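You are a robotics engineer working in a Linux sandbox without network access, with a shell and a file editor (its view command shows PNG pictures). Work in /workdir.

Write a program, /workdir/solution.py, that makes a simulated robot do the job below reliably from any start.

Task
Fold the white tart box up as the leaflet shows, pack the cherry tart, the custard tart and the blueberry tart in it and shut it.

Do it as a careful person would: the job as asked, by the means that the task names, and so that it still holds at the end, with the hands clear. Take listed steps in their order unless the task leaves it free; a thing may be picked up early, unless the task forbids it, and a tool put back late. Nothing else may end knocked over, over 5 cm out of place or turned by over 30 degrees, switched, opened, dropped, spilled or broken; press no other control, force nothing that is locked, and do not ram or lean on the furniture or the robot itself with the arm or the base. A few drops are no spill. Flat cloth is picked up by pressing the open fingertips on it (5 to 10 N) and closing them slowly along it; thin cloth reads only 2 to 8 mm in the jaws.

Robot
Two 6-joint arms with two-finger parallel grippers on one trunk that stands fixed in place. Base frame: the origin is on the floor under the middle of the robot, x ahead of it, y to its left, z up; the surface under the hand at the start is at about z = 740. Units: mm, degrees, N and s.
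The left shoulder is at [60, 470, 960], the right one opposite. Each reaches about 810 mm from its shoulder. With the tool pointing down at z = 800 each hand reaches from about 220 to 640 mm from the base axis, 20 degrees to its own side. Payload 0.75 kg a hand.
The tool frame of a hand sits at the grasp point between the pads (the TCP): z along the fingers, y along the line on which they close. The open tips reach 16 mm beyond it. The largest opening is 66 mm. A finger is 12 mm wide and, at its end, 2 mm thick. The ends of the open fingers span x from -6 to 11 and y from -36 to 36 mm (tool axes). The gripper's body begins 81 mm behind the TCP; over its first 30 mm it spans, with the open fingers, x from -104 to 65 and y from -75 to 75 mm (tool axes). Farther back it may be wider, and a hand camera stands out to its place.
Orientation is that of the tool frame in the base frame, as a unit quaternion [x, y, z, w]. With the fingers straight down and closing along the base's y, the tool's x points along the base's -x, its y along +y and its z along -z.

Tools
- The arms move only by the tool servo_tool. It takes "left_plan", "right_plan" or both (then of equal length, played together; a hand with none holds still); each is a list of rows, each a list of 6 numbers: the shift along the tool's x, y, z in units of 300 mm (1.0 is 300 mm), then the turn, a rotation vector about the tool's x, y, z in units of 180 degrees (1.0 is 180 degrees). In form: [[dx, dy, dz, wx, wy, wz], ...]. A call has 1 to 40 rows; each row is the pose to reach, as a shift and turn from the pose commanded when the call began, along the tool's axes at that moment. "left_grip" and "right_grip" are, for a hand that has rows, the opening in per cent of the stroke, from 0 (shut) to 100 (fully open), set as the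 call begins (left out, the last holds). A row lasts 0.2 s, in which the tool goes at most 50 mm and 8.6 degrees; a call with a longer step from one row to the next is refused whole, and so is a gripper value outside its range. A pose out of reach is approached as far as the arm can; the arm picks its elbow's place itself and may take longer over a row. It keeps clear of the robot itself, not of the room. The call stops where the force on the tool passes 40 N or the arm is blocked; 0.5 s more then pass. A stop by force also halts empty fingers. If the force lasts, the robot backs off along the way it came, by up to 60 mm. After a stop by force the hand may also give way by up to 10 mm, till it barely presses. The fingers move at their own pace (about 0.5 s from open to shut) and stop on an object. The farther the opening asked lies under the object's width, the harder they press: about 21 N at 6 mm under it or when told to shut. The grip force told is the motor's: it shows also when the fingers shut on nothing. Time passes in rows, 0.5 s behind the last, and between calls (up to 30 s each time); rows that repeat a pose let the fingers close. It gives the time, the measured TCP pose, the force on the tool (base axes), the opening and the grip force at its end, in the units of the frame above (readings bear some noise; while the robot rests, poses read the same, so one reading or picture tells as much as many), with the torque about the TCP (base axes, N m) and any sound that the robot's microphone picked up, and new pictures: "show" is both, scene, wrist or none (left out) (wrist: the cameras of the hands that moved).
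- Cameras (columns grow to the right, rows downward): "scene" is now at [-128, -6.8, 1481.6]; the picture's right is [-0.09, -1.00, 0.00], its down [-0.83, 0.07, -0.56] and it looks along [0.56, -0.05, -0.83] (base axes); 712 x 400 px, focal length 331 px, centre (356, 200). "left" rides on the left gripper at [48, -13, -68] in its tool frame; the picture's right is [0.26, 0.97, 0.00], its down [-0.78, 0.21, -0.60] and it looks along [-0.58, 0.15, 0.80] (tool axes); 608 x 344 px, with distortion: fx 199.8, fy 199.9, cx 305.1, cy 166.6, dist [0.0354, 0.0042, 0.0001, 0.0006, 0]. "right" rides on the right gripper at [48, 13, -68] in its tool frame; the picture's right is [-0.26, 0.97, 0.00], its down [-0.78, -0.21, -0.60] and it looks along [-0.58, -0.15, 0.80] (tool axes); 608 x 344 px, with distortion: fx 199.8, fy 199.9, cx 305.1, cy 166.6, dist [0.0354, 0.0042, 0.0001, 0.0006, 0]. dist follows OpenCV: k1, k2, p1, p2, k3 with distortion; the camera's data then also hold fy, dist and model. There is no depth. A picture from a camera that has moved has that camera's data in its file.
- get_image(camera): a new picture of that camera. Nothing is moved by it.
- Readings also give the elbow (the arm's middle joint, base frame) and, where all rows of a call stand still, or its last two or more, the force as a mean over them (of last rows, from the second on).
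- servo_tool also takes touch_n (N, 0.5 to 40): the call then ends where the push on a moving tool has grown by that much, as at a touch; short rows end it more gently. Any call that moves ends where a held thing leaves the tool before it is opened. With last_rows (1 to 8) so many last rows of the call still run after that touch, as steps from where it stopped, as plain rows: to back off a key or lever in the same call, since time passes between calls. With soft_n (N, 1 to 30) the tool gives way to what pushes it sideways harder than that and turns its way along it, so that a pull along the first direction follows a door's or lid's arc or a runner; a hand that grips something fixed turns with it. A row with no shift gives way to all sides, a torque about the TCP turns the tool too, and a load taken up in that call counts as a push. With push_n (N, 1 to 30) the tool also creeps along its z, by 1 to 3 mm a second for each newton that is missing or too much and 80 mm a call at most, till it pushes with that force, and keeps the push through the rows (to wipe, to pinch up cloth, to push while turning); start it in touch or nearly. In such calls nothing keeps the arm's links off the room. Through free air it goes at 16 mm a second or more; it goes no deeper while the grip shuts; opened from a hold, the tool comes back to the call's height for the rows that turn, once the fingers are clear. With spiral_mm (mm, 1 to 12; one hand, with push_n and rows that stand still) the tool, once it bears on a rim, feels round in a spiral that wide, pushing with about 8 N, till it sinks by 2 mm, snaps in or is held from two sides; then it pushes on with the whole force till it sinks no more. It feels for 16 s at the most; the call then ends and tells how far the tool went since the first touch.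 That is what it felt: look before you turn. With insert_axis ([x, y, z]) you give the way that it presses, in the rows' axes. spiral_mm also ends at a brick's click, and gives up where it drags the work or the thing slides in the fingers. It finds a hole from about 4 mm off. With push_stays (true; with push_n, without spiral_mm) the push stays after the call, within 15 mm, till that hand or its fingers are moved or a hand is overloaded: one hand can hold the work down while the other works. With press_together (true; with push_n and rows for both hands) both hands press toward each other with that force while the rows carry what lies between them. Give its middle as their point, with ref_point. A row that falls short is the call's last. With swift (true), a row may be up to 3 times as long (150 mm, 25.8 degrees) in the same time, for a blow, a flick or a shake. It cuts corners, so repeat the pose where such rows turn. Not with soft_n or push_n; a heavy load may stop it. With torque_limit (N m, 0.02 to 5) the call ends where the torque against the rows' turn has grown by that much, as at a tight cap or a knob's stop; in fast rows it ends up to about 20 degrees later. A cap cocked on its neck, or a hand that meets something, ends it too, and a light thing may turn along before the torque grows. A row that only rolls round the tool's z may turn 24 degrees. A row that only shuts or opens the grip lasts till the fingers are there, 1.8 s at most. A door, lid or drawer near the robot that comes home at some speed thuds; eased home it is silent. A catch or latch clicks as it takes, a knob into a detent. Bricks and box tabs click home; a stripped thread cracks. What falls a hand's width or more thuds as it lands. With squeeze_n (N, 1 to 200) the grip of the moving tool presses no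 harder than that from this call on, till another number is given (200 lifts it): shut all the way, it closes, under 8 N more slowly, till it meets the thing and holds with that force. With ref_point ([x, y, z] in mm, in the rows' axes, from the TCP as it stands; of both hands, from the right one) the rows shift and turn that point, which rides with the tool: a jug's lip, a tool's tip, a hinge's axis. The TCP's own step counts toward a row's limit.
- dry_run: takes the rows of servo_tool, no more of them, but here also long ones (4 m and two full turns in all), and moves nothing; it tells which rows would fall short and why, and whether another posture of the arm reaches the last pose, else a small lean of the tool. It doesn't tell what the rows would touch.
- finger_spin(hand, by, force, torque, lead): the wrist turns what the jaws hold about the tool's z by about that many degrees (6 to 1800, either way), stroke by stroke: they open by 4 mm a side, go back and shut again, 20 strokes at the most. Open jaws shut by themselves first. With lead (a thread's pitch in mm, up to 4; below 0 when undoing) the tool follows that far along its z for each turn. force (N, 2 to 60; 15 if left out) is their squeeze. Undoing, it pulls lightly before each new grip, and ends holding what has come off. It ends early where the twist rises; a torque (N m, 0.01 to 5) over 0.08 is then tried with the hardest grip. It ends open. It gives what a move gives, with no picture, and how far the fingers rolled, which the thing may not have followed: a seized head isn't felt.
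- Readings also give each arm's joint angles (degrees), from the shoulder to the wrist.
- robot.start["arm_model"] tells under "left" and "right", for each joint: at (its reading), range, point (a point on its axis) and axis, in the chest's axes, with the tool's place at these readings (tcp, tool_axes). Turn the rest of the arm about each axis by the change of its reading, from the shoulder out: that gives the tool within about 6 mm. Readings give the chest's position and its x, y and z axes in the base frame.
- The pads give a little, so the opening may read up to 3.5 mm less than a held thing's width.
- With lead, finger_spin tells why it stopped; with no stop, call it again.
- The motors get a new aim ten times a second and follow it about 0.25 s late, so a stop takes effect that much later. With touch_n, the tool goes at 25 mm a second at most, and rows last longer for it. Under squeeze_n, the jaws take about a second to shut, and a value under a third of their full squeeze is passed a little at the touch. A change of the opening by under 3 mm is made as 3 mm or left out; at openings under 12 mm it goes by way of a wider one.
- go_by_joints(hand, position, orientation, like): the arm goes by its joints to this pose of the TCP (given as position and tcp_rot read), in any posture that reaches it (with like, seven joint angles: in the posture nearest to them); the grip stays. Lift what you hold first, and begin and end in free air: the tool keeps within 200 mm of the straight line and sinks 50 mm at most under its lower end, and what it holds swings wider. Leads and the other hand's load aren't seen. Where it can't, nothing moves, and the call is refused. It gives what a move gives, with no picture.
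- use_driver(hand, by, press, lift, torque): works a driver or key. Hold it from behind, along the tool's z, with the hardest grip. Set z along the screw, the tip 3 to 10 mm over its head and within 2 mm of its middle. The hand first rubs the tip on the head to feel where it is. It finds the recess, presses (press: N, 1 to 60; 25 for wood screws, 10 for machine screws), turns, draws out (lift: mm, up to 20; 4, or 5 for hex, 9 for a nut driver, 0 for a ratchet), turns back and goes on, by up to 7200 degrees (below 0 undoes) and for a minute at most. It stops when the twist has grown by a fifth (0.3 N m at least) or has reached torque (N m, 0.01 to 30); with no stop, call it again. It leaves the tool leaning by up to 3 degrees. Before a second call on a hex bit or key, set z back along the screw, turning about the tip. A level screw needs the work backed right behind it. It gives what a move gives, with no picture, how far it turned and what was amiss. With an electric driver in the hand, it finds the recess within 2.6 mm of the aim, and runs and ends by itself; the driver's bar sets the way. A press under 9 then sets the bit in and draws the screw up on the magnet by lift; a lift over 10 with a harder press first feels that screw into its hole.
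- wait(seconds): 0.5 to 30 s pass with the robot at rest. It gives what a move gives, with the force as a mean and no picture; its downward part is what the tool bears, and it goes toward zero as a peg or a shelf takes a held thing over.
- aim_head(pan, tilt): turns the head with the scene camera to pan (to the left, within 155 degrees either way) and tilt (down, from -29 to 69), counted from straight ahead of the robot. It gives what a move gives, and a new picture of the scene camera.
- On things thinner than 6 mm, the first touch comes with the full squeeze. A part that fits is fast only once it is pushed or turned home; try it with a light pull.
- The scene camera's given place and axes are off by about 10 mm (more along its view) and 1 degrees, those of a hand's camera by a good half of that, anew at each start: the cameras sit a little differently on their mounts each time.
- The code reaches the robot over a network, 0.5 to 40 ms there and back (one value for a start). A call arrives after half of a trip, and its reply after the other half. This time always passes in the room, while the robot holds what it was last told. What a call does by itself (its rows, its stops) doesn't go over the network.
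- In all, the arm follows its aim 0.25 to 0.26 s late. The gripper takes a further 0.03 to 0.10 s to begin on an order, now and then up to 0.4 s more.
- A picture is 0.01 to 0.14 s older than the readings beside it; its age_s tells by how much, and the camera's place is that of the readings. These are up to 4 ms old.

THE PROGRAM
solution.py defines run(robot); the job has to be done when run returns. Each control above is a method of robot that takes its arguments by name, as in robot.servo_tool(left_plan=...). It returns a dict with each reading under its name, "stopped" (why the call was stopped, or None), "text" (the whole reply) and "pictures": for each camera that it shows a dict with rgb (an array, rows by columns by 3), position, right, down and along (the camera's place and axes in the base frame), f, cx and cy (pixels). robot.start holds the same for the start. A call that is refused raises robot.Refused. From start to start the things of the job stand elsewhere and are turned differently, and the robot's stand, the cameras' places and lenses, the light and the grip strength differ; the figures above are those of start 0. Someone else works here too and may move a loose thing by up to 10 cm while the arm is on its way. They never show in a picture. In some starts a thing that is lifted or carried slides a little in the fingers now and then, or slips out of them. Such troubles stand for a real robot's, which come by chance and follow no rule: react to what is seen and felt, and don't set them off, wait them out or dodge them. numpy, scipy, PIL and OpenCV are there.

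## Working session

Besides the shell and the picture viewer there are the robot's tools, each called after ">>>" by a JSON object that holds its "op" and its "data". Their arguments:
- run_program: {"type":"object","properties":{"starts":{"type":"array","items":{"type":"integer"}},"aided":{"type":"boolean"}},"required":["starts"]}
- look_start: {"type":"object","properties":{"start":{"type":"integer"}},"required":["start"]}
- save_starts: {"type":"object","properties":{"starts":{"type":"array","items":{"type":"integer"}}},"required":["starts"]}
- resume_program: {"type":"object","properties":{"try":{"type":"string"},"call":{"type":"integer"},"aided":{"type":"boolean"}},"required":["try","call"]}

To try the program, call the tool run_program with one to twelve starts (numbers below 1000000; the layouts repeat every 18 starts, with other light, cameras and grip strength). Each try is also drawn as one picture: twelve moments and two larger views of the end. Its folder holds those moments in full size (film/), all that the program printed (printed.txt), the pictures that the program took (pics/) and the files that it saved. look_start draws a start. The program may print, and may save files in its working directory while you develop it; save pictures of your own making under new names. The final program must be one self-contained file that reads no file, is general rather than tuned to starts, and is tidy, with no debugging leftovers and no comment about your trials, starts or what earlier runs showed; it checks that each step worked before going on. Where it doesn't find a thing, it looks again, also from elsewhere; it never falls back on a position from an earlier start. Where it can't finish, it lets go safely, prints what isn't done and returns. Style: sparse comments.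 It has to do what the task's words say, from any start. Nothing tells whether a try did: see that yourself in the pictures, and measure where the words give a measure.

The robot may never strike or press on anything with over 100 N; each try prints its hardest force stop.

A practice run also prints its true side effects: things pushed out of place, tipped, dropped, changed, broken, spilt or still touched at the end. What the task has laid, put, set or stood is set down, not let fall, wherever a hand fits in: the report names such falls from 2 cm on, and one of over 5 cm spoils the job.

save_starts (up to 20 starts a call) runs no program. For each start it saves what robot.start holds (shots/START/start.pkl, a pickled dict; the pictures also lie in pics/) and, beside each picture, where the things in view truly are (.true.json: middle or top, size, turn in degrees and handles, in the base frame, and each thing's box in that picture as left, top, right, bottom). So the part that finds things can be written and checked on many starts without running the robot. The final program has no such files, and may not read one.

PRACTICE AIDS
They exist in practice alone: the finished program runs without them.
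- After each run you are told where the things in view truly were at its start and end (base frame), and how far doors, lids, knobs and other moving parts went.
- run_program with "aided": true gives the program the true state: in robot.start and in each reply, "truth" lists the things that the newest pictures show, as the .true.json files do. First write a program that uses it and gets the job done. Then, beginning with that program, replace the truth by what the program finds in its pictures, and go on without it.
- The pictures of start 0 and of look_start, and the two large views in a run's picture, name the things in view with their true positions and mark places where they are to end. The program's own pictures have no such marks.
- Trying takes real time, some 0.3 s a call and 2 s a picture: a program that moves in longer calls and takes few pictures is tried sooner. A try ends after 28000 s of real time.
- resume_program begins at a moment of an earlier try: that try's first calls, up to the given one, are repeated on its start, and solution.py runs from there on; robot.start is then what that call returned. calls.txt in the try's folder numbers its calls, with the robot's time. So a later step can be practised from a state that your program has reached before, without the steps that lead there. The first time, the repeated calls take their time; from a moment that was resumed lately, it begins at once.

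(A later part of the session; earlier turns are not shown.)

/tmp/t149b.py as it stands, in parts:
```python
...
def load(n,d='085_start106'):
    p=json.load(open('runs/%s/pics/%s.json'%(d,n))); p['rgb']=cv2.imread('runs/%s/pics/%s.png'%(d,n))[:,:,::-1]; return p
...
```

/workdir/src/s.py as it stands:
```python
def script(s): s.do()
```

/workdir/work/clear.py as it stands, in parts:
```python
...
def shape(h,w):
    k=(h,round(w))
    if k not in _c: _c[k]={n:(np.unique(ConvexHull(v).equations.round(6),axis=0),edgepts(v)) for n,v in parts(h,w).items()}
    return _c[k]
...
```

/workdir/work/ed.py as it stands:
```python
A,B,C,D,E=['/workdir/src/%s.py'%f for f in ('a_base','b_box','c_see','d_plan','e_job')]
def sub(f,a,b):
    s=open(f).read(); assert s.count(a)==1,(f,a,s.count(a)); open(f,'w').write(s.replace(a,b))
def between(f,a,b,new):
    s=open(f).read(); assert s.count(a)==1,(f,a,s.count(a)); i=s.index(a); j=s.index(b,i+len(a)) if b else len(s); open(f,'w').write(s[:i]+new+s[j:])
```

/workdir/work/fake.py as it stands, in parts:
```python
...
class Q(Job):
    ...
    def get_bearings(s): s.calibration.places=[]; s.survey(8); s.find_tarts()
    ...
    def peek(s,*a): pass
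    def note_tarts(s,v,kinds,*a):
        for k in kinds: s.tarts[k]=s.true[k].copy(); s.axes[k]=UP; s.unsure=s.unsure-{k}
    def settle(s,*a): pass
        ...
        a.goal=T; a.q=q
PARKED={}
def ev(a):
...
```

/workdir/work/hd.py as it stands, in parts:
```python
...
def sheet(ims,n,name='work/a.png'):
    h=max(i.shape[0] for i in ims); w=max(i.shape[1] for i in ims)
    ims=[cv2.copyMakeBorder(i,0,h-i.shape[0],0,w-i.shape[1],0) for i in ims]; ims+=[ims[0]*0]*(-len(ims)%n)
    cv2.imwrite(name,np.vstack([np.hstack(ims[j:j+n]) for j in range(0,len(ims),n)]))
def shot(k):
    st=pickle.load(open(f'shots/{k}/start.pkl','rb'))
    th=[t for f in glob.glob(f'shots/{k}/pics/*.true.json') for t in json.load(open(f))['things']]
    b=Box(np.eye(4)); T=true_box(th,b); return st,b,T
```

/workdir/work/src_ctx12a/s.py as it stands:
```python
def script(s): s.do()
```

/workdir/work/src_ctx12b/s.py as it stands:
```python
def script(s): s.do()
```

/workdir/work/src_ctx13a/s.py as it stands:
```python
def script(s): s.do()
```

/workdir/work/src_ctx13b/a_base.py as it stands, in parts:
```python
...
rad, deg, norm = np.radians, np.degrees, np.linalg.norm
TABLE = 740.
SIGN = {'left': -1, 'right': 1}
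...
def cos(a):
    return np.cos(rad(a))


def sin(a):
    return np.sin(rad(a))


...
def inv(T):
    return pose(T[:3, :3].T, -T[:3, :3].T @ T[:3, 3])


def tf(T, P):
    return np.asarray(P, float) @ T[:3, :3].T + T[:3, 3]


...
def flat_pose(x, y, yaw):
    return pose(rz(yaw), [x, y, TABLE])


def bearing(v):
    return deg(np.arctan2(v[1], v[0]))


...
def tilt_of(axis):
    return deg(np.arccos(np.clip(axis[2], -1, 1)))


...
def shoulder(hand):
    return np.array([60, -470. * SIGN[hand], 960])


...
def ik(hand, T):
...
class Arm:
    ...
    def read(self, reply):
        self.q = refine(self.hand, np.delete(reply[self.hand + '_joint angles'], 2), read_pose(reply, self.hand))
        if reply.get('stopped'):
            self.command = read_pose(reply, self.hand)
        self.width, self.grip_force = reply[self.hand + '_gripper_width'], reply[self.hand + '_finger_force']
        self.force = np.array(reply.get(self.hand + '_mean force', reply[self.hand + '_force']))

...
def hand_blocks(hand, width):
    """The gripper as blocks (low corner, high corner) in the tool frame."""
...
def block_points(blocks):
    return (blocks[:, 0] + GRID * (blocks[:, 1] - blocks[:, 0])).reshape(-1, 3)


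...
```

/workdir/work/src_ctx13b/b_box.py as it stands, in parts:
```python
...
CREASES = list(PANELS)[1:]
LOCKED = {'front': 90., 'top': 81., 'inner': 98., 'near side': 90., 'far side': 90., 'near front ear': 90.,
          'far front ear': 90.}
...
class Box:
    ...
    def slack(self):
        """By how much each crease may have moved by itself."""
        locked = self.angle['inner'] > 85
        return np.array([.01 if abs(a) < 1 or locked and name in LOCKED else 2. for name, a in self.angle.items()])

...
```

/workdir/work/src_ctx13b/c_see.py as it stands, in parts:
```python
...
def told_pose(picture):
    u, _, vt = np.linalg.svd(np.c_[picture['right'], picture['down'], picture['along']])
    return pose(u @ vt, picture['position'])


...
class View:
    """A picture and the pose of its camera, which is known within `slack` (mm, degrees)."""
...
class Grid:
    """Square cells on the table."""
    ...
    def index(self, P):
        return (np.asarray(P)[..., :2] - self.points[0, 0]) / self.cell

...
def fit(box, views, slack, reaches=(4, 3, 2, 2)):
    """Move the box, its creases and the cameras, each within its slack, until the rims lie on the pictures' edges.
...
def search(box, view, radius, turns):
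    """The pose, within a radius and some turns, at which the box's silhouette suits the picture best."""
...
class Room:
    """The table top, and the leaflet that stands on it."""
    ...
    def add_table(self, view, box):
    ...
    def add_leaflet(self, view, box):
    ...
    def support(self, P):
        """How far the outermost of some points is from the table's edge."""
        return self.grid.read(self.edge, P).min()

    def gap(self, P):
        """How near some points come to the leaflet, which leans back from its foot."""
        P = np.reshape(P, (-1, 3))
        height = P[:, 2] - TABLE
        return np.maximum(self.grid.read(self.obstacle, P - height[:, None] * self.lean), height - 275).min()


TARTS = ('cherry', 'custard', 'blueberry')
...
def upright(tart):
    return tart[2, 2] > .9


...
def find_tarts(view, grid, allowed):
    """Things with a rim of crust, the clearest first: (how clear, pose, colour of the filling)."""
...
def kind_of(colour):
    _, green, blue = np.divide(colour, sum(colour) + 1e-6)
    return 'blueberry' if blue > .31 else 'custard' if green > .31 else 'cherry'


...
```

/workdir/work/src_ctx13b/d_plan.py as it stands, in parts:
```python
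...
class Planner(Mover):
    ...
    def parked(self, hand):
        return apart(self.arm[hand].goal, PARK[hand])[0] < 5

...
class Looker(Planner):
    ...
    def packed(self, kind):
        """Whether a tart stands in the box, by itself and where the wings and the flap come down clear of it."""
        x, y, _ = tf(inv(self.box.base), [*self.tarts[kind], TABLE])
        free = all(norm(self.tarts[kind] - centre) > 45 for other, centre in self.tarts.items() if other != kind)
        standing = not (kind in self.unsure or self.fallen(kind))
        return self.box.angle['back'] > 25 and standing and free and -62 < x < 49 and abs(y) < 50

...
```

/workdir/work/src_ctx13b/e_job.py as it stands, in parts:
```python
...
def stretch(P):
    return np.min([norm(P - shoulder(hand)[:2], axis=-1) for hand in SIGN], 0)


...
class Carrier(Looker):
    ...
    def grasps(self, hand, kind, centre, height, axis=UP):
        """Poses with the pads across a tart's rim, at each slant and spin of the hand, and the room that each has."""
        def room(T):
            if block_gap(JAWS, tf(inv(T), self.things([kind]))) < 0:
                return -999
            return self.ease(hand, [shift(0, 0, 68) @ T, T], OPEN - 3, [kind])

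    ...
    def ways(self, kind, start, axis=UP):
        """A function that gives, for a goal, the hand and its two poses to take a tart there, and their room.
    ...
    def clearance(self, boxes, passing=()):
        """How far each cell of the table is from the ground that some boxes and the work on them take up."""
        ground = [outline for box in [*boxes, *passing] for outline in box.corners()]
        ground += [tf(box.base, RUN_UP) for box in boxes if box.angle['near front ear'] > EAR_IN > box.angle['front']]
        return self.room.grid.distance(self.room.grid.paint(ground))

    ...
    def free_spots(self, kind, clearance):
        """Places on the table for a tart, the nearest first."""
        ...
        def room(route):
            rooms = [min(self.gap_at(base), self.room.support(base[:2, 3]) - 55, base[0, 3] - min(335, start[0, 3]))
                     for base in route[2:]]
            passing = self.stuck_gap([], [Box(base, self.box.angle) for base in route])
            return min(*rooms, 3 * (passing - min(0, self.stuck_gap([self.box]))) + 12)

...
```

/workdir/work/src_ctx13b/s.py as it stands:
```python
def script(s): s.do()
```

```bash
cd /workdir; cat src/a_base.py
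```

```text
from contextlib import suppress
from functools import partial
from itertools import islice, product

import cv2
import numpy as np
from scipy.ndimage import map_coordinates
from scipy.optimize import least_squares
from scipy.spatial.transform import Rotation

rad, deg, norm = np.radians, np.degrees, np.linalg.norm
TABLE = 740.
SIGN = {'left': -1, 'right': 1}
OTHER = {'left': 'right', 'right': 'left'}
TIP = np.array([2.5, 0, 15.5])


class Failed(Exception):
    pass


class Stopped(Failed):
    pass


class NoRoom(Failed):
    pass


# ---------------------------------------------------------------- poses

def unit(v):
    return np.asarray(v, float) / norm(v)


def cos(a):
    return np.cos(rad(a))


def sin(a):
    return np.sin(rad(a))


def rx(a):
    return np.array([[1, 0, 0], [0, cos(a), -sin(a)], [0, sin(a), cos(a)]])


def ry(a):
    return np.array([[cos(a), 0, sin(a)], [0, 1, 0], [-sin(a), 0, cos(a)]])


def rz(a):
    return np.array([[cos(a), -sin(a), 0], [sin(a), cos(a), 0], [0, 0, 1]])


def rotv(v):
    return cv2.Rodrigues(rad(np.asarray(v, float)))[0]


def logr(R):
    return deg(Rotation.from_matrix(R).as_rotvec())


def pose(R=np.eye(3), p=(0, 0, 0)):
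    T = np.eye(4)
    T[:3, :3], T[:3, 3] = R, p
    return T


def shift(*d):
    return pose(p=d)


def inv(T):
    return pose(T[:3, :3].T, -T[:3, :3].T @ T[:3, 3])


def tf(T, P):
    return np.asarray(P, float) @ T[:3, :3].T + T[:3, 3]


def place(R, p, at=TIP):
    """The pose with orientation R whose point `at` lies at p."""
    return pose(R, np.asarray(p, float) - R @ np.asarray(at, float))


def blend(A, B, t, at=TIP):
    R = A[:3, :3] @ rotv(logr(A[:3, :3].T @ B[:3, :3]) * t)
    return place(R, tf(A, at) * (1 - t) + tf(B, at) * t, at)


def apart(A, B, at=TIP):
    return norm(tf(A, at) - tf(B, at)), norm(logr(A[:3, :3].T @ B[:3, :3]))


def flat_pose(x, y, yaw):
    return pose(rz(yaw), [x, y, TABLE])


def bearing(v):
    return deg(np.arctan2(v[1], v[0]))


def yaw_of(T):
    return bearing(T[:, 0])


def tilt_of(axis):
    return deg(np.arccos(np.clip(axis[2], -1, 1)))


def wrap(a):
    return (a + 180) % 360 - 180


DOWN = ry(180)


# ---------------------------------------------------------------- arms

Q_MIN = np.array([-175, -104, 2, -175, -105, -175])
Q_MAX = np.array([175, 70, 178, 175, 126, 175])
STIFFNESS = np.array([.75, 3.5, 3.6, .8, 1.9, .2])  # N m per degree


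def shoulder(hand):
    return np.array([60, -470. * SIGN[hand], 960])


def chain(hand, q):
    """Tool pose, and a point and the axis of each joint."""
    s, p0 = SIGN[hand], shoulder(hand)
    R1 = rz(s * q[0])
    R2 = R1 @ ry(q[1])
    R3 = R2 @ ry(q[2])
    R4 = R3 @ rz(s * q[3])
    R5 = R4 @ ry(q[4])
    R6 = R5 @ rz(s * q[5])
    p1 = p0 + R2 @ [59.55, 0, 300]
    p2 = p1 + R3[:, 2] * 300
    axes = np.array([[0, 0, s], R1[:, 1], R2[:, 1], s * R3[:, 2], R4[:, 1], s * R5[:, 2]])
    return pose(R6, p2 + R6[:, 2] * 199.8), np.array([p0, p0, p1, p2, p2, p2]), axes


def fk(hand, q):
    return chain(hand, q)[0]


def ik(hand, T):
    s = SIGN[hand]
    w = T[:3, 3] - T[:3, 2] * 199.8 - shoulder(hand)
    upper, kink = np.hypot(59.55, 300), np.arctan2(59.55, 300)
    c = (w @ w - upper ** 2 - 300 ** 2) / (600 * upper)
    if abs(c) > 1:
        return None
    bend = np.arccos(c)
    rise = np.arctan2(np.hypot(w[0], w[1]), w[2]) - np.arctan2(300 * np.sin(bend), upper + 300 * c)
    q1, q2, q3 = deg([np.arctan2(w[1], w[0]), rise - kink, bend + kink])
    M = (rz(q1) @ ry(q2 + q3)).T @ T[:3, :3]
    q4, q5, q6 = deg([np.arctan2(M[1, 2], M[0, 2]), np.arccos(np.clip(M[2, 2], -1, 1)),
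                      np.arctan2(M[2, 1], -M[2, 0])])
    return np.array([s * q1, q2, q3, s * q4, q5, s * q6])


def refine(hand, q, goal):
    """The joint angles near q that give a pose."""
    for _ in range(2):
        T, P, A = chain(hand, q)
        J = np.r_[np.cross(A, T[:3, 3] - P).T, A.T * 100]
        miss = np.r_[goal[:3, 3] - T[:3, 3], 100 * rad(logr(goal[:3, :3] @ T[:3, :3].T))]
        q = q + deg(np.linalg.solve(J.T @ J + np.eye(6) * 100, J.T @ miss))
    return q


def joint_margin(hand, T):
    q = ik(hand, T)
    return -99 if q is None else min((q - Q_MIN).min(), (Q_MAX - q).min())


def gravity_torque(hand, q):
    T, P, A = chain(hand, q)
    masses = ((P[0] + P[2]) / 2, .8, 1), ((P[2] + P[3]) / 2, .8, 2), (tf(T, [-8, 0, -130]), .9, 5)
    return sum(m * (np.arange(6) <= last) * (A * np.cross(p - P, [0, 0, -.00981])).sum(1)
               for p, m, last in masses)


def read_pose(reply, hand):
    return pose(Rotation.from_quat(reply[hand + '_tcp_rot']).as_matrix(), reply[hand + '_position'])


class Arm:
    """One arm: where it truly is, and what to command so that it gets to a goal."""

    def __init__(self, hand):
        self.hand = hand
        self.cal = np.zeros(18)  # joint offsets, sag per N m, camera mount
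        # A joint trails its command by a constant, by its weight, and by friction.
        self.lag = np.c_[np.zeros(6), [0, .05, 0, 0, 0, 0], [.15, .5, .45, .15, .4, .25], [0, .04, .04, 0, 0, 0]]
        spread = ([.05, 0, .1, 0], [.2, .05, .2, .03], [.2, .08, .2, .05], [.1, .3, .1, 0], [.1, .3, .2, 0],
                  [.1, 0, .1, 0])
        self.lag_cov = np.array([np.diag(np.square(s)) for s in spread])
        self.sense = np.zeros(6)
        self.load, self.press, self.trim = np.zeros(6), 0, 0
        self.command = self.goal = None

    def read(self, reply):
        self.q = refine(self.hand, np.delete(reply[self.hand + '_joint angles'], 2), read_pose(reply, self.hand))
        if reply.get('stopped'):
            self.command = read_pose(reply, self.hand)
        self.width, self.grip_force = reply[self.hand + '_gripper_width'], reply[self.hand + '_finger_force']
        self.force = np.array(reply.get(self.hand + '_mean force', reply[self.hand + '_force']))

    def error(self, q, cal=None):
        cal = self.cal if cal is None else cal
        return cal[:6] + cal[6:12] * gravity_torque(self.hand, q)

    @property
    def pose(self):
        return fk(self.hand, self.q + self.error(self.q))

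    def solve(self, T):
        q = ik(self.hand, T)
        if q is None:
            raise Failed('a pose is out of reach')
        return q - self.error(q)

    def lag_terms(self, q):
        G = gravity_torque(self.hand, q)
        return np.c_[np.ones(6), G, -self.sense, -self.sense * abs(G)]

    def give(self, q, load):
        """How far the joints yield to a force (load[:3]) exerted at a tool point (load[3:])."""
        T, P, A = chain(self.hand, q)
        return np.cross(A, tf(T, load[3:]) - P) @ load[:3] / 1000 / STIFFNESS

    def downward(self, q, strain):
        """The downward force that a strain of the joints amounts to."""
        T, P, A = chain(self.hand, q)
        J = np.r_[np.cross(A, T[:3, 3] - P).T / 1000, A.T * .1]
        return -np.linalg.solve(J @ J.T + np.eye(6) * 1e-4, J @ (strain * STIFFNESS))[2]

    def commands(self, path, load, free):
        """Poses to command along a path, and the joints that end up sliding."""
        pressing = load[:3].any()
        loaded = pressing or self.load[:3].any()
        last = self.q if free else self.solve(self.goal)
        run, out = np.zeros(6), []
        for i, T in enumerate(path):
            q = self.solve(T)
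            step, last, t = q - last, q, (i + 1) / len(path)
            self.sense = np.clip(self.sense * (.5 if pressing else .8) + step / (.1 if loaded else .07), -1, 1)
            run = np.where(run * step > 0, run + step, step)
            lag = self.lag_terms(q) * self.lag
            give = self.give(q, self.load) * (1 - t) + self.give(q, load) * t
            if pressing:
                # What is added against friction must neither lift the hand off nor trip the force stop.
                press, added = self.downward(q, give), -self.downward(q, lag[:, 2:].sum(1))
                excess = added - np.clip(added, -.15 * press, max(0, min(.25 * press, 27 - press)))
                give += self.give(q, np.r_[0, 0, excess, load[3:]])
            out.append(fk(self.hand, q - lag.sum(1) + give))
        self.goal, self.load = path[-1], load
        lesson = abs(run) > .6, self.lag_terms(q), q - lag.sum(1)
        if not pressing:
            # Left on, what is added against friction would make the joints creep past the goal.
            out += [out[-1], fk(self.hand, q - lag[:, :2].sum(1))]
            self.sense = np.zeros(6)
        return out, lesson

    def learn(self, sliding, terms, commanded):
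        seen = self.q - commanded
        for j in np.flatnonzero(sliding):
            P, h = self.lag_cov[j], terms[j]
            gain = P @ h / (h @ P @ h + .01)
            self.lag[j] += gain * np.clip(seen[j] - h @ self.lag[j], -.6, .6)
            P += np.diag([.0005, 0, .0005, 0]) - np.outer(gain, h @ P)


def divide(start, path, step, turn, at=TIP, least=1):
    out = []
    for T in path:
        far, angle = apart(start, T, at)
        n = int(max(least, np.ceil(far / step - 1e-6), np.ceil(angle / turn - 1e-6)))
        out += [blend(start, T, (i + 1) / n, at) for i in range(n)]
        start = T
    return out


class Mover:
    def __init__(self, robot):
        self.robot = robot
        self.arm = {hand: Arm(hand) for hand in SIGN}
        self.clicks = 0
        self.take(robot.start)

    def take(self, reply):
        self.clicks += str(reply.get('heard')).count('click')
        for arm in self.arm.values():
            arm.read(reply)
        return reply

    def anchor(self):
        """Make the commanded poses known by commanding the present ones; a stop leaves them some mm off."""
        for hand, arm in self.arm.items():
            T = arm.command = fk(hand, arm.q)
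            with suppress(self.robot.Refused):
                self.take(self.robot.go_by_joints(hand=hand, position=T[:3, 3].tolist(),
                                                  orientation=Rotation.from_matrix(T[:3, :3]).as_quat().tolist(),
                                                  like=np.insert(arm.q, 2, 0).tolist()))

    def press_again(self, hand):
        """A stop ends the push of both hands."""
        if self.arm[hand].press:
            self.go(hand, self.arm[hand].goal)

    def wait(self, seconds):
        if self.take(self.robot.wait(seconds=seconds))['stopped']:
            self.anchor()
            for hand in SIGN:
                self.press_again(hand)

    def go(self, hand, *path, step=25, turn=6, rows=1, hold=0, free=True, grip=None, press=None, at=TIP,
           push=(0, 0), carrying=False, **options):
        """Lead the hand through true poses; press is a downward force at the tool point `at`."""
        arm = self.arm[hand]
        if press and arm.press:
            felt = norm(arm.force)
            arm.trim = .8 * arm.trim + np.clip(felt, .85 * arm.press, 30) - felt
            arm.trim = np.clip(arm.trim, -.6 * press, .3 * press)
        elif press is not None:
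            arm.trim = 0
        if press is not None:
            arm.press = press
        load = arm.load if press is None else np.r_[push, -press - arm.trim, at]
        free = free and not load[:3].any() and not arm.load[:3].any()
        if press:
            rows = max(rows, int(abs(arm.solve(path[-1]) - arm.solve(arm.goal)).max() / 5 / len(path)))
        commands, lesson = arm.commands(divide(arm.goal, path, step, turn, least=rows), load, free)
        plan = divide(arm.command, commands, 48, 8.3, at=(0, 0, 0)) + commands[-1:] * hold
        if grip is not None:
            options[hand + '_grip'] = float(np.clip(grip / .66, 0, 100))
        while plan:
            part, plan = plan[:40], plan[40:]
            steps = [inv(arm.command) @ T for T in part]
            options[hand + '_plan'] = [(D[:3, 3] / 300).tolist() + (logr(D[:3, :3]) / 180).tolist() for D in steps]
            reply, arm.command = self.robot.servo_tool(**options), part[-1]
            self.take(reply)
            if reply['stopped'] or 'out of reach' in reply['text']:
                self.anchor()
                if carrying or 'left the tool' not in (reply['stopped'] or ''):
                    arm.goal, arm.load, arm.press = arm.pose, np.zeros(6), 0
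                    self.press_again(OTHER[hand])
                    raise Stopped('the %s hand was stopped (%s)' % (hand, reply['stopped'] or 'out of reach'))
                self.press_again(OTHER[hand])
                nearest = np.argmin([sum(apart(arm.command, T)) for T in part])
                plan = divide(arm.command, part[nearest:] + plan, 48, 8.3, at=(0, 0, 0))
        if free and norm(arm.force) < 4:
            arm.learn(*lesson)

    def miss(self, hand, at=TIP):
        arm = self.arm[hand]
        return tf(arm.pose, at) - tf(arm.goal, at)

    def settle(self, hand, tolerance=.8):
        for _ in range(3):
            if norm(self.miss(hand)) > tolerance:
                self.go(hand, self.arm[hand].goal)

    def insist(self, hand, at=TIP, limit=12, tolerance=1.):
        """Push on until a tool point is where it should be, against what resists it."""
        arm = self.arm[hand]
        goal, extra = arm.goal, np.zeros(3)
        for _ in range(4):
            miss = tf(goal, at) - tf(arm.pose, at)
            if norm(miss) < tolerance or norm(extra) > limit - .1:
                break
            extra += miss
            extra *= min(1, limit / norm(extra))
            self.go(hand, shift(*extra) @ goal, free=False, rows=2)

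    def rise(self, hand, height, **options):
        """Go up, and toward the shoulder as far as the arm's reach asks for."""
        T = self.arm[hand].goal
        inward, up = unit(shoulder(hand)[:2] - T[:2, 3]), max(0, TABLE + height - tf(T, TIP)[2])
        for back in (0, 5, 10, 20, 35):
            above = shift(*inward * back, up) @ T
            if joint_margin(hand, above) > 0 and ik(hand, above)[2] > 22:
                break
        self.go(hand, above, **options)


# ---------------------------------------------------------------- clearance

def hand_blocks(hand, width):
    """The gripper as blocks (low corner, high corner) in the tool frame."""
    w, y = width / 2, 13 * SIGN[hand]
    blocks = [[(-37, -75, -108), (17, 75, -78)], [(-40, -35, -215), (30, 35, -108)],
              [(17, y - 22, -110), (65, y + 22, -66)], [(-118, -25, -145), (-37, 25, -95)]]
    for back, front, half, thick in ((0, 15.5, 7, 5), (-16, 0, 13, 11), (-36, -16, 20, 18), (-78, -36, 28, 26)):
        blocks += [[(-half, w, back), (half, w + thick, front)], [(-half, -w - thick, back), (half, -w, front)]]
    return np.array(blocks, float)


GRID = np.stack(np.meshgrid(*[[0, .5, 1]] * 3), -1).reshape(-1, 1, 3)
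DECK = np.array([[(-400, -605, 0), (185, 605, 833)]], float)


def block_points(blocks):
    return (blocks[:, 0] + GRID * (blocks[:, 1] - blocks[:, 0])).reshape(-1, 3)


def block_gap(blocks, points):
    outside = np.maximum(blocks[:, None, 0] - points, points - blocks[:, None, 1])
    return (norm(np.maximum(outside, 0), axis=-1) + np.minimum(outside.max(-1), 0)).min()


def forearm(hand, T):
    _, P, _ = chain(hand, ik(hand, T))
    return np.linspace(P[2], P[3], 8)
```

View /workdir/runs/086_start108/film.png

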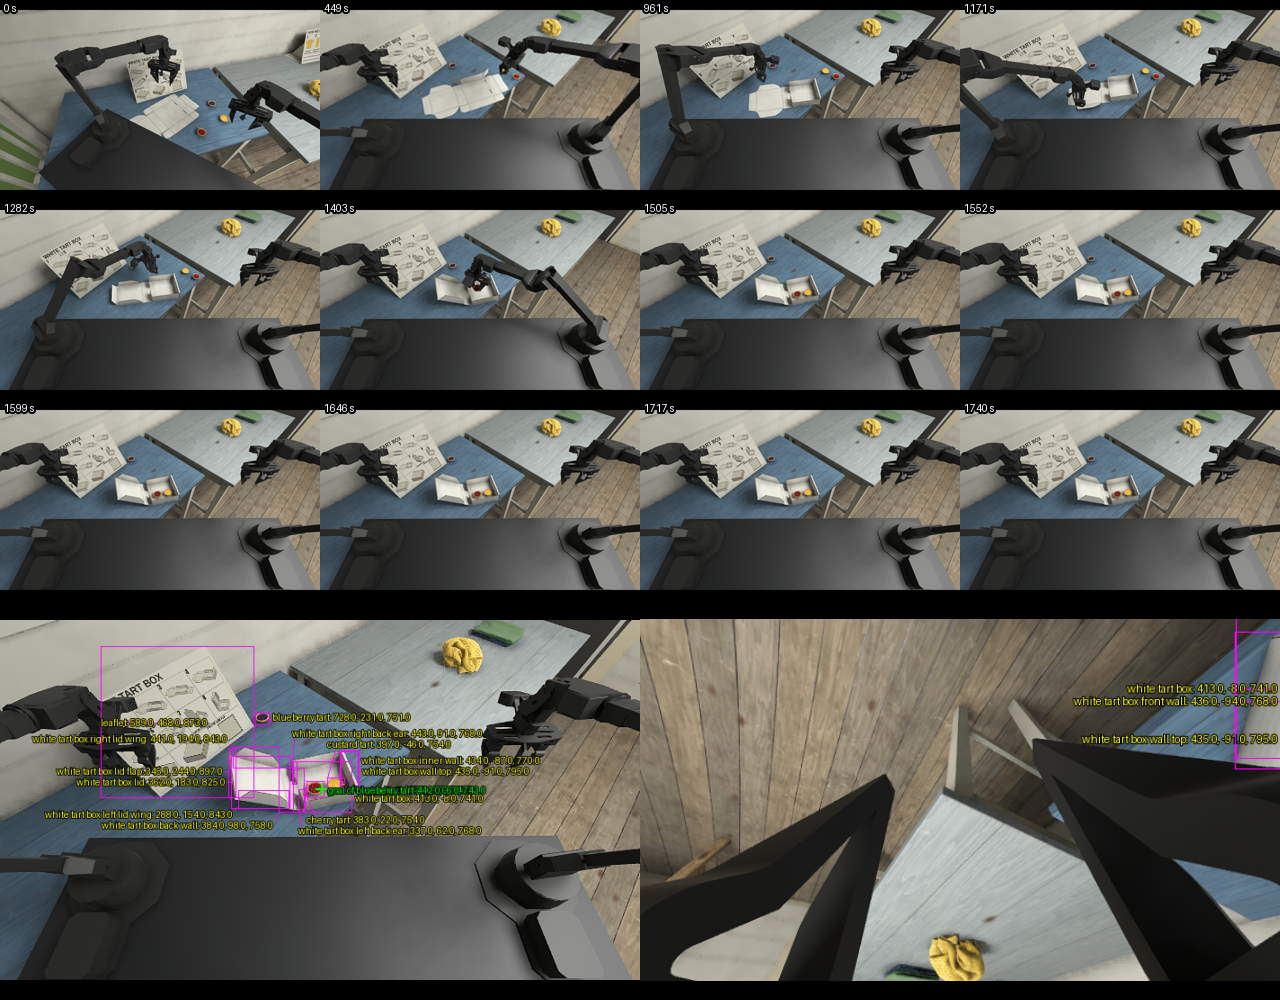

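```bash
cd /workdir && cat > work/track.py <<'E'
exec(open('work/hd.py').read())
import os
d=sys.argv[1]; last={}
for f in sorted(glob.glob('runs/%s/pics/*_scene.png'%d),key=lambda f:int(os.path.basename(f).split('_')[0]))[3::int(sys.argv[2]) if len(sys.argv)>2 else 1]:
    p=json.load(open(f[:-3]+'json')); p['rgb']=cv2.imread(f)[:,:,::-1]; v=View(p,told_pose(p),(1,1)); now={}
    for c,t,col in find_tarts(v,Grid((500,0),400,2.5),lambda s:True):
        if upright(t) and c>.3: now.setdefault(kind_of(col),t[:2,3].round())
    ch={k[:2]:x for k,x in now.items() if k not in last or norm(x-last[k])>15}; last.update(now)
    if ch: print(os.path.basename(f),ch)
E
OMP_NUM_THREADS=1 python3 work/track.py 086_start108; ls runs/086_start108/pics | grep png | awk -F_ '$1>=700 && $1<=940' | tr '\n' ' '
```

```text
010_scene.png {'ch': array([374.,  32.]), 'cu': array([548., -65.]), 'bl': array([642.,  40.])}
150_scene.png {'bl': array([580.,  58.])}
200_scene.png {'cu': array([ 620., -192.])}
223_scene.png {'ch': array([ 564., -262.])}
247_scene.png {'bl': array([676., 209.])}
881_scene.png {'ch': array([460.,  19.])}
889_scene.png {'ch': array([405.,  18.])}
914_scene.png {'cu': array([422., -54.])}
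921_scene.png {'bl': array([758., 230.])}
710_scene.png 711_left.png 714_scene.png 715_left.png 733_scene.png 734_left.png 737_scene.png 738_left.png 758_scene.png 759_left.png 762_scene.png 763_left.png 786_scene.png 787_left.png 790_scene.png 791_left.png 809_scene.png 810_left.png 813_scene.png 816_scene.png 817_left.png 823_scene.png 824_left.png 829_scene.png 830_right.png 836_scene.png 837_left.png 846_scene.png 847_left.png 850_scene.png 851_left.png 860_scene.png 861_left.png 868_scene.png 871_right.png 876_right.png 881_scene.png 886_right.png 889_scene.png 890_scene.png 893_right.png 898_right.png 904_scene.png 911_right.png 914_scene.png 915_scene.png 918_left.png 921_scene.png 922_scene.png 923_scene.png 924_scene.png 925_scene.png 926_scene.png 927_scene.png 928_scene.png 929_scene.png 930_scene.png 931_scene.png 932_scene.png 933_scene.png 934_scene.png 935_scene.png 936_scene.png 937_scene.png 938_scene.png 939_scene.png 940_scene.png 
```

```bash
cd /workdir && OMP_NUM_THREADS=1 python3 work/track.py 086_start115; cat > /tmp/st.py <<'E'
exec(open('work/hd.py').read())
for k in range(18):
    st,b,T=shot(k); print(k,[(tuple(int(x) for x in T[n+' tart']['centre'][:2]),int(min(norm(np.array(T[n+' tart']['centre'][:2])-shoulder(h)[:2]) for h in SIGN))) for n in TARTS])
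E
python3 /tmp/st.py
```

```text
010_scene.png {'ch': array([328.,  -8.]), 'cu': array([502., -38.]), 'bl': array([592.,  82.])}
191_scene.png {'bl': array([685.,  64.])}
246_scene.png {'cu': array([ 572., -188.])}
267_scene.png {'ch': array([ 529., -252.])}
917_scene.png {'ch': array([392.,  18.])}
932_scene.png {'cu': array([454., -56.])}
943_scene.png {'cu': array([405., -50.])}
0 [((355, 37), 523), ((522, -59), 618), ((615, 45), 699)]
1 [((397, -339), 361), ((274, -266), 295), ((498, -368), 449)]
2 [((568, -279), 542), ((444, -247), 444), ((316, -269), 325)]
3 [((267, -274), 285), ((369, -310), 347), ((545, -369), 495)]
4 [((396, -294), 379), ((588, -271), 564), ((295, -316), 280)]
5 [((455, -103), 539), ((569, 186), 582), ((546, 27), 657)]
6 [((324, -234), 354), ((427, -218), 445), ((676, -257), 651)]
7 [((339, -10), 537), ((513, -42), 623), ((605, 80), 670)]
8 [((278, -252), 308), ((487, -296), 461), ((589, -265), 567)]
9 [((510, -100), 582), ((456, -14), 603), ((616, 189), 622)]
10 [((333, -248), 351), ((454, -297), 430), ((640, -253), 619)]
11 [((466, -59), 577), ((563, -215), 563), ((591, 178), 605)]
12 [((585, -252), 568), ((325, -323), 303), ((498, -298), 470)]
13 [((378, -217), 406), ((378, -317), 352), ((603, -280), 575)]
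14 [((426, -257), 423), ((523, -220), 526), ((655, -172), 665)]
15 [((678, -130), 705), ((539, -129), 587), ((334, -10), 535)]
16 [((478, 130), 538), ((562, -8), 682), ((368, 55), 516)]
17 [((585, -11), 697), ((464, -116), 537), ((536, 144), 576)]
```

```bash
cd /workdir && cat > /tmp/d108.py <<'E'
exec(open('work/fake.py').read().split("if __name__")[0])
s=Q(0,0); s.get_bearings()
s.box.base=flat_pose(413,-8,-75); s.box.angle.update({n:90. for n in CREASES}); s.box.angle.update(LOCKED); s.box.angle.update(back=37.6,lid=0,flap=62)
s.tarts={'cherry':np.array([383.,22]),'custard':np.array([397.,-46]),'blueberry':np.array([728.,231])}
c=s.tarts['blueberry']
print('obstacle',s.room.grid.read(s.room.obstacle,c),'edge',s.room.support(c),'lean',s.room.lean)
for T,r in s.grasps('left','blueberry',c,13): 
    if T is not None and r>-500:
        P=tf(T,block_points(hand_blocks('left',63))); print(round(tilt_of(-T[:3,2])),round(bearing(T[:2,2])),round(r),'leaf',round(s.room.gap(P)),ik('left',T).round())
way=s.ways('blueberry',c)
goal=tf(s.box.base,[0,28,0])[:2]; print('direct',way(goal)[1])
spots=sorted(s.free_spots('blueberry',s.clearance([s.box])),key=lambda p:norm(p-goal))
for p in spots[:25]: print(p,round(way(p)[1]),round(s.ways('blueberry',p)(goal)[1]))
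E
OMP_NUM_THREADS=1 python3 /tmp/d108.py
```

```text
obstacle [108.9] edge 217.91321 lean [0.2 0.3 0. ]
33 -20 -104 leaf 24 [20. 74. 28.  0. 46.  0.]
33 -35 -104 leaf 4 [ 17.  74.  27.  13.  48. 156.]
42 -20 -11 leaf 12 [20. 66. 48.  0. 24. -0.]
42 -5 -15 leaf 19 [  23.   67.   46.  -26.   29. -143.]
direct -19.972451906107487
[540.  35.] -25 -24
[535.  60.] -18 -15
[530.  85.] -18 -5
[560.  55.] -18 -4
[555.  80.] -18 -3
[ 470. -140.] -999 -1
[ 445. -145.] -999 -1
[ 495. -135.] -999 -1
[535. 110.] -18 -3
[570. -70.] -999 -14
[ 520. -130.] -999 -1
[ 545. -115.] -999 -1
[565. -95.] -999 -5
[580.  75.] -18 -4
[560. 105.] -18 -3
[530. 135.] -18 -3
[ 485. -165.] -999 -1
[ 460. -170.] -999 -1
[ 510. -160.] -999 -1
[555. 130.] -18 -3
[590. -90.] -999 -4
[585. 100.] -18 -4
[ 535. -155.] -999 -1
[515. 165.] -18 -3
[ 560. -140.] -999 -1
```

```bash
cd /workdir && python3 - <<'E'
import cv2,numpy as np
a=cv2.imread('runs/086_start108/pics/921_scene.png')[60:230,200:460]; b=cv2.imread('runs/086_start108/pics/918_left.png')
a=cv2.resize(a,None,fx=3,fy=3,interpolation=cv2.INTER_CUBIC); b=cv2.copyMakeBorder(b,0,a.shape[0]-b.shape[0],0,0,0)
cv2.imwrite('/tmp/m.png',np.hstack([a,b]))
E
```

```text
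(no output)
```

View /tmp/m.png

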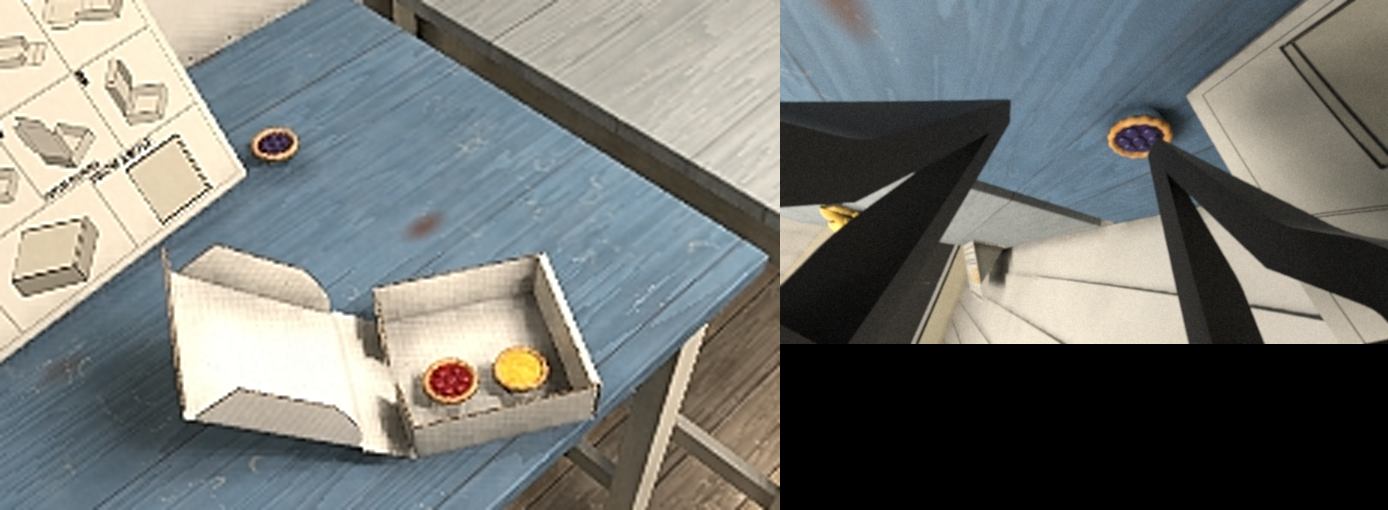

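```bash
cd /workdir && cat > work/parked.py <<'E'
# scene views with the hands aside, one per layout, camera fitted on the true box
exec(open('work/hd.py').read())
import os,re
out={}; ims=[]
for d in sorted(glob.glob('runs/08[256]_start*'))[::-1]:
    k=int(re.search(r'start(\d+)',d).group(1))%18
    if k in out: continue
    f=sorted(glob.glob(d+'/pics/*_scene.png'),key=lambda f:int(os.path.basename(f).split('_')[0]))[2]
    p=json.load(open(f[:-3]+'json')); p['rgb']=cv2.imread(f)[:,:,::-1].copy()
    st,b,T=shot(k); v=View(p,told_pose(p),(15,1.2)); bb=Box(b.base)
    v.camera=bb.base@inv(search(bb,v,70,range(-6,7,2)))@v.camera
    sh=fit(bb,[v],np.r_[[.001]*3,b.slack()],(8,4,3,2,2))[1]
    out[k]=(p,v.camera); r=Room(); r.add_table(v,b); r.add_leaflet(v,b)
    print(k,f,round(sh,2),r.lean,T.get('leaflet',{}).get('centre'),T.get('leaflet',{}).get('size'))
pickle.dump(out,open('work/parked.pkl','wb')); print(sorted(out))
E
OMP_NUM_THREADS=1 python3 work/parked.py; python3 - <<'E'
import json,glob
for f in glob.glob('/workdir/shots/0/pics/*scene.true.json'):
    for t in json.load(open(f))['things']:
        if 'leaf' in t['name'] or 'blueberry' in t['name']: print(t)
E
```

```text
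17 runs/086_start125/pics/007_scene.png 0.89 [0.2 0.3 0. ] None None
16 runs/086_start124/pics/007_scene.png 0.88 [0.2 0.3 0. ] [573.0, 525.0, 873.0] [420.0, 193.0, 265.0]
11 runs/086_start119/pics/007_scene.png 0.99 [0.3 0.3 0. ] [630.0, 384.0, 873.0] [420.0, 193.0, 265.0]
9 runs/086_start117/pics/007_scene.png 0.94 [0.3 0.3 0. ] [509.0, 516.0, 873.0] [420.0, 193.0, 265.0]
7 runs/086_start115/pics/007_scene.png 0.92 [0.2 0.3 0. ] [591.0, 480.0, 873.0] [420.0, 193.0, 265.0]
6 runs/086_start114/pics/007_scene.png 0.83 [0.4 0.1 0. ] None None
5 runs/086_start113/pics/007_scene.png 0.94 [0.3 0.3 0. ] [605.0, 429.0, 873.0] [420.0, 193.0, 265.0]
4 runs/086_start112/pics/007_scene.png 0.94 [0.4 0.  0. ] None None
3 runs/086_start111/pics/007_scene.png 0.93 [ 0.4 -0.1  0. ] None None
2 runs/086_start110/pics/007_scene.png 0.93 [ 0.4 -0.1  0. ] None None
1 runs/086_start109/pics/007_scene.png 0.95 [ 0.4 -0.1  0. ] None None
0 runs/086_start108/pics/007_scene.png 0.93 [0.2 0.3 0. ] None None
8 runs/085_start98/pics/007_scene.png 0.91 [0.4 0.  0. ] None None
15 runs/085_start105/pics/007_scene.png 0.76 [0.3 0.3 0. ] None None
14 runs/085_start104/pics/007_scene.png 0.92 [0.4 0.  0. ] None None
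13 runs/085_start103/pics/007_scene.png 0.94 [0.4 0.1 0. ] None None
12 runs/085_start102/pics/007_scene.png 0.94 [ 0.4 -0.1  0. ] None None
10 runs/085_start100/pics/007_scene.png 0.9 [0.1 0.4 0. ] None None
[0, 1, 2, 3, 4, 5, 6, 7, 8, 9, 10, 11, 12, 13, 14, 15, 16, 17]
{'name': 'blueberry tart', 'centre': [615.0, 45.0, 751.0], 'size': [53.0, 53.0, 22.0], 'yaw': -29.0, 'tilt': 0, 'foot_top_z': [740.0, 763.0], 'box': [309, 127, 327, 143]}
```

```bash
cd /workdir && python3 - <<'E'
exec(open('work/ed.py').read())
f='work/fake.py'
sub(f,"PARKED={}","PARKED=pickle.load(open('work/parked.pkl','rb'))")
sub(f,"    def note_tarts(s,v,kinds,*a):\n","""    def meddle(s,k):
        for _ in range(50):
            a=s.rng.uniform(0,360); p=s.true[k]+s.rng.uniform(50,100)*np.array([cos(a),sin(a)])
            if s.room.support(p)>30 and p[0]>230 and s.room.gap([*p,TABLE])>38 and s.room.grid.read(s.clearance([s.box]),p)[0]>30 and all(norm(p-c)>58 for o,c in s.true.items() if o!=k):
                s.true[k]=p; s.out.append('*%s(%.0f,%.0f)'%(k[:2],*p)); return
    def check_tart(s,h,k):
        if __import__('os').environ.get('MOVE') and s.arm[h].width>65 and not s.packed(k):
            s.comes=getattr(s,'comes',0)+1
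            if not hasattr(s,'when'): s.when=2*s.rng.integers(0,7 if s.room.obstacle.min()<0 and s.room.gap([600,300,TABLE])<150 else 3)+1
            if s.comes==s.when: s.meddle(k)
        super().check_tart(h,k)
    def note_tarts(s,v,kinds,*a):
""")
E
cat > work/reachmap.py <<'E'
exec(open('work/fake.py').read().split("if __name__")[0])
import multiprocessing as mp
def one(k):
    s=Q(k,0); s.get_bearings(); s.box=Box(flat_pose(-2000,0,0)); s.alone=True; s.tarts={}
    g=Grid((600,20),360,15); im=np.full(g.shape+(3,),255,np.uint8); R=np.full(g.shape,np.nan)
    for i in np.ndindex(g.shape):
        p=g.points[i]
        if s.room.gap([*p,TABLE])<0: im[i]=(120,120,120); continue
        if s.room.support(p)<25: continue
        if s.room.gap([*p,TABLE])<35: im[i]=(200,200,200); continue
        r=0 if stretch(p)<560 and s.room.gap([*p,TABLE])>150 and p[0]>330 else -999 if stretch(p)>800 else max(r for h in SIGN if norm(p-shoulder(h)[:2])<801 for _,r in s.grasps(h,'cherry',p,13))
        R[i]=r; im[i]=(0,170,0) if r>-8 else (0,220,220) if r>-21 else (0,0,220)
    im=np.ascontiguousarray(cv2.resize(im,None,fx=8,fy=8,interpolation=0).transpose(1,0,2)[::-1,::-1])
    px=lambda p:tuple(int(x) for x in (len(im)-4-g.index(p)[::-1]*8))
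    for c in s.true.values(): cv2.circle(im,px(c),4,(255,0,0),-1); cv2.circle(im,px(c),53,(255,0,0),1)
    cv2.putText(im,str(k),(5,20),0,.7,(0,0,0),2); return im
sheet(mp.Pool(2).map(one,eval('[%s]'%sys.argv[1])),4,'/tmp/m.png')
E
export OMP_NUM_THREADS=1; time timeout 570 python3 work/reachmap.py 0,5,7,9,11,15,16,6
```

```text
real	3m33.470s
user	6m54.876s
sys	0m0.142s
```

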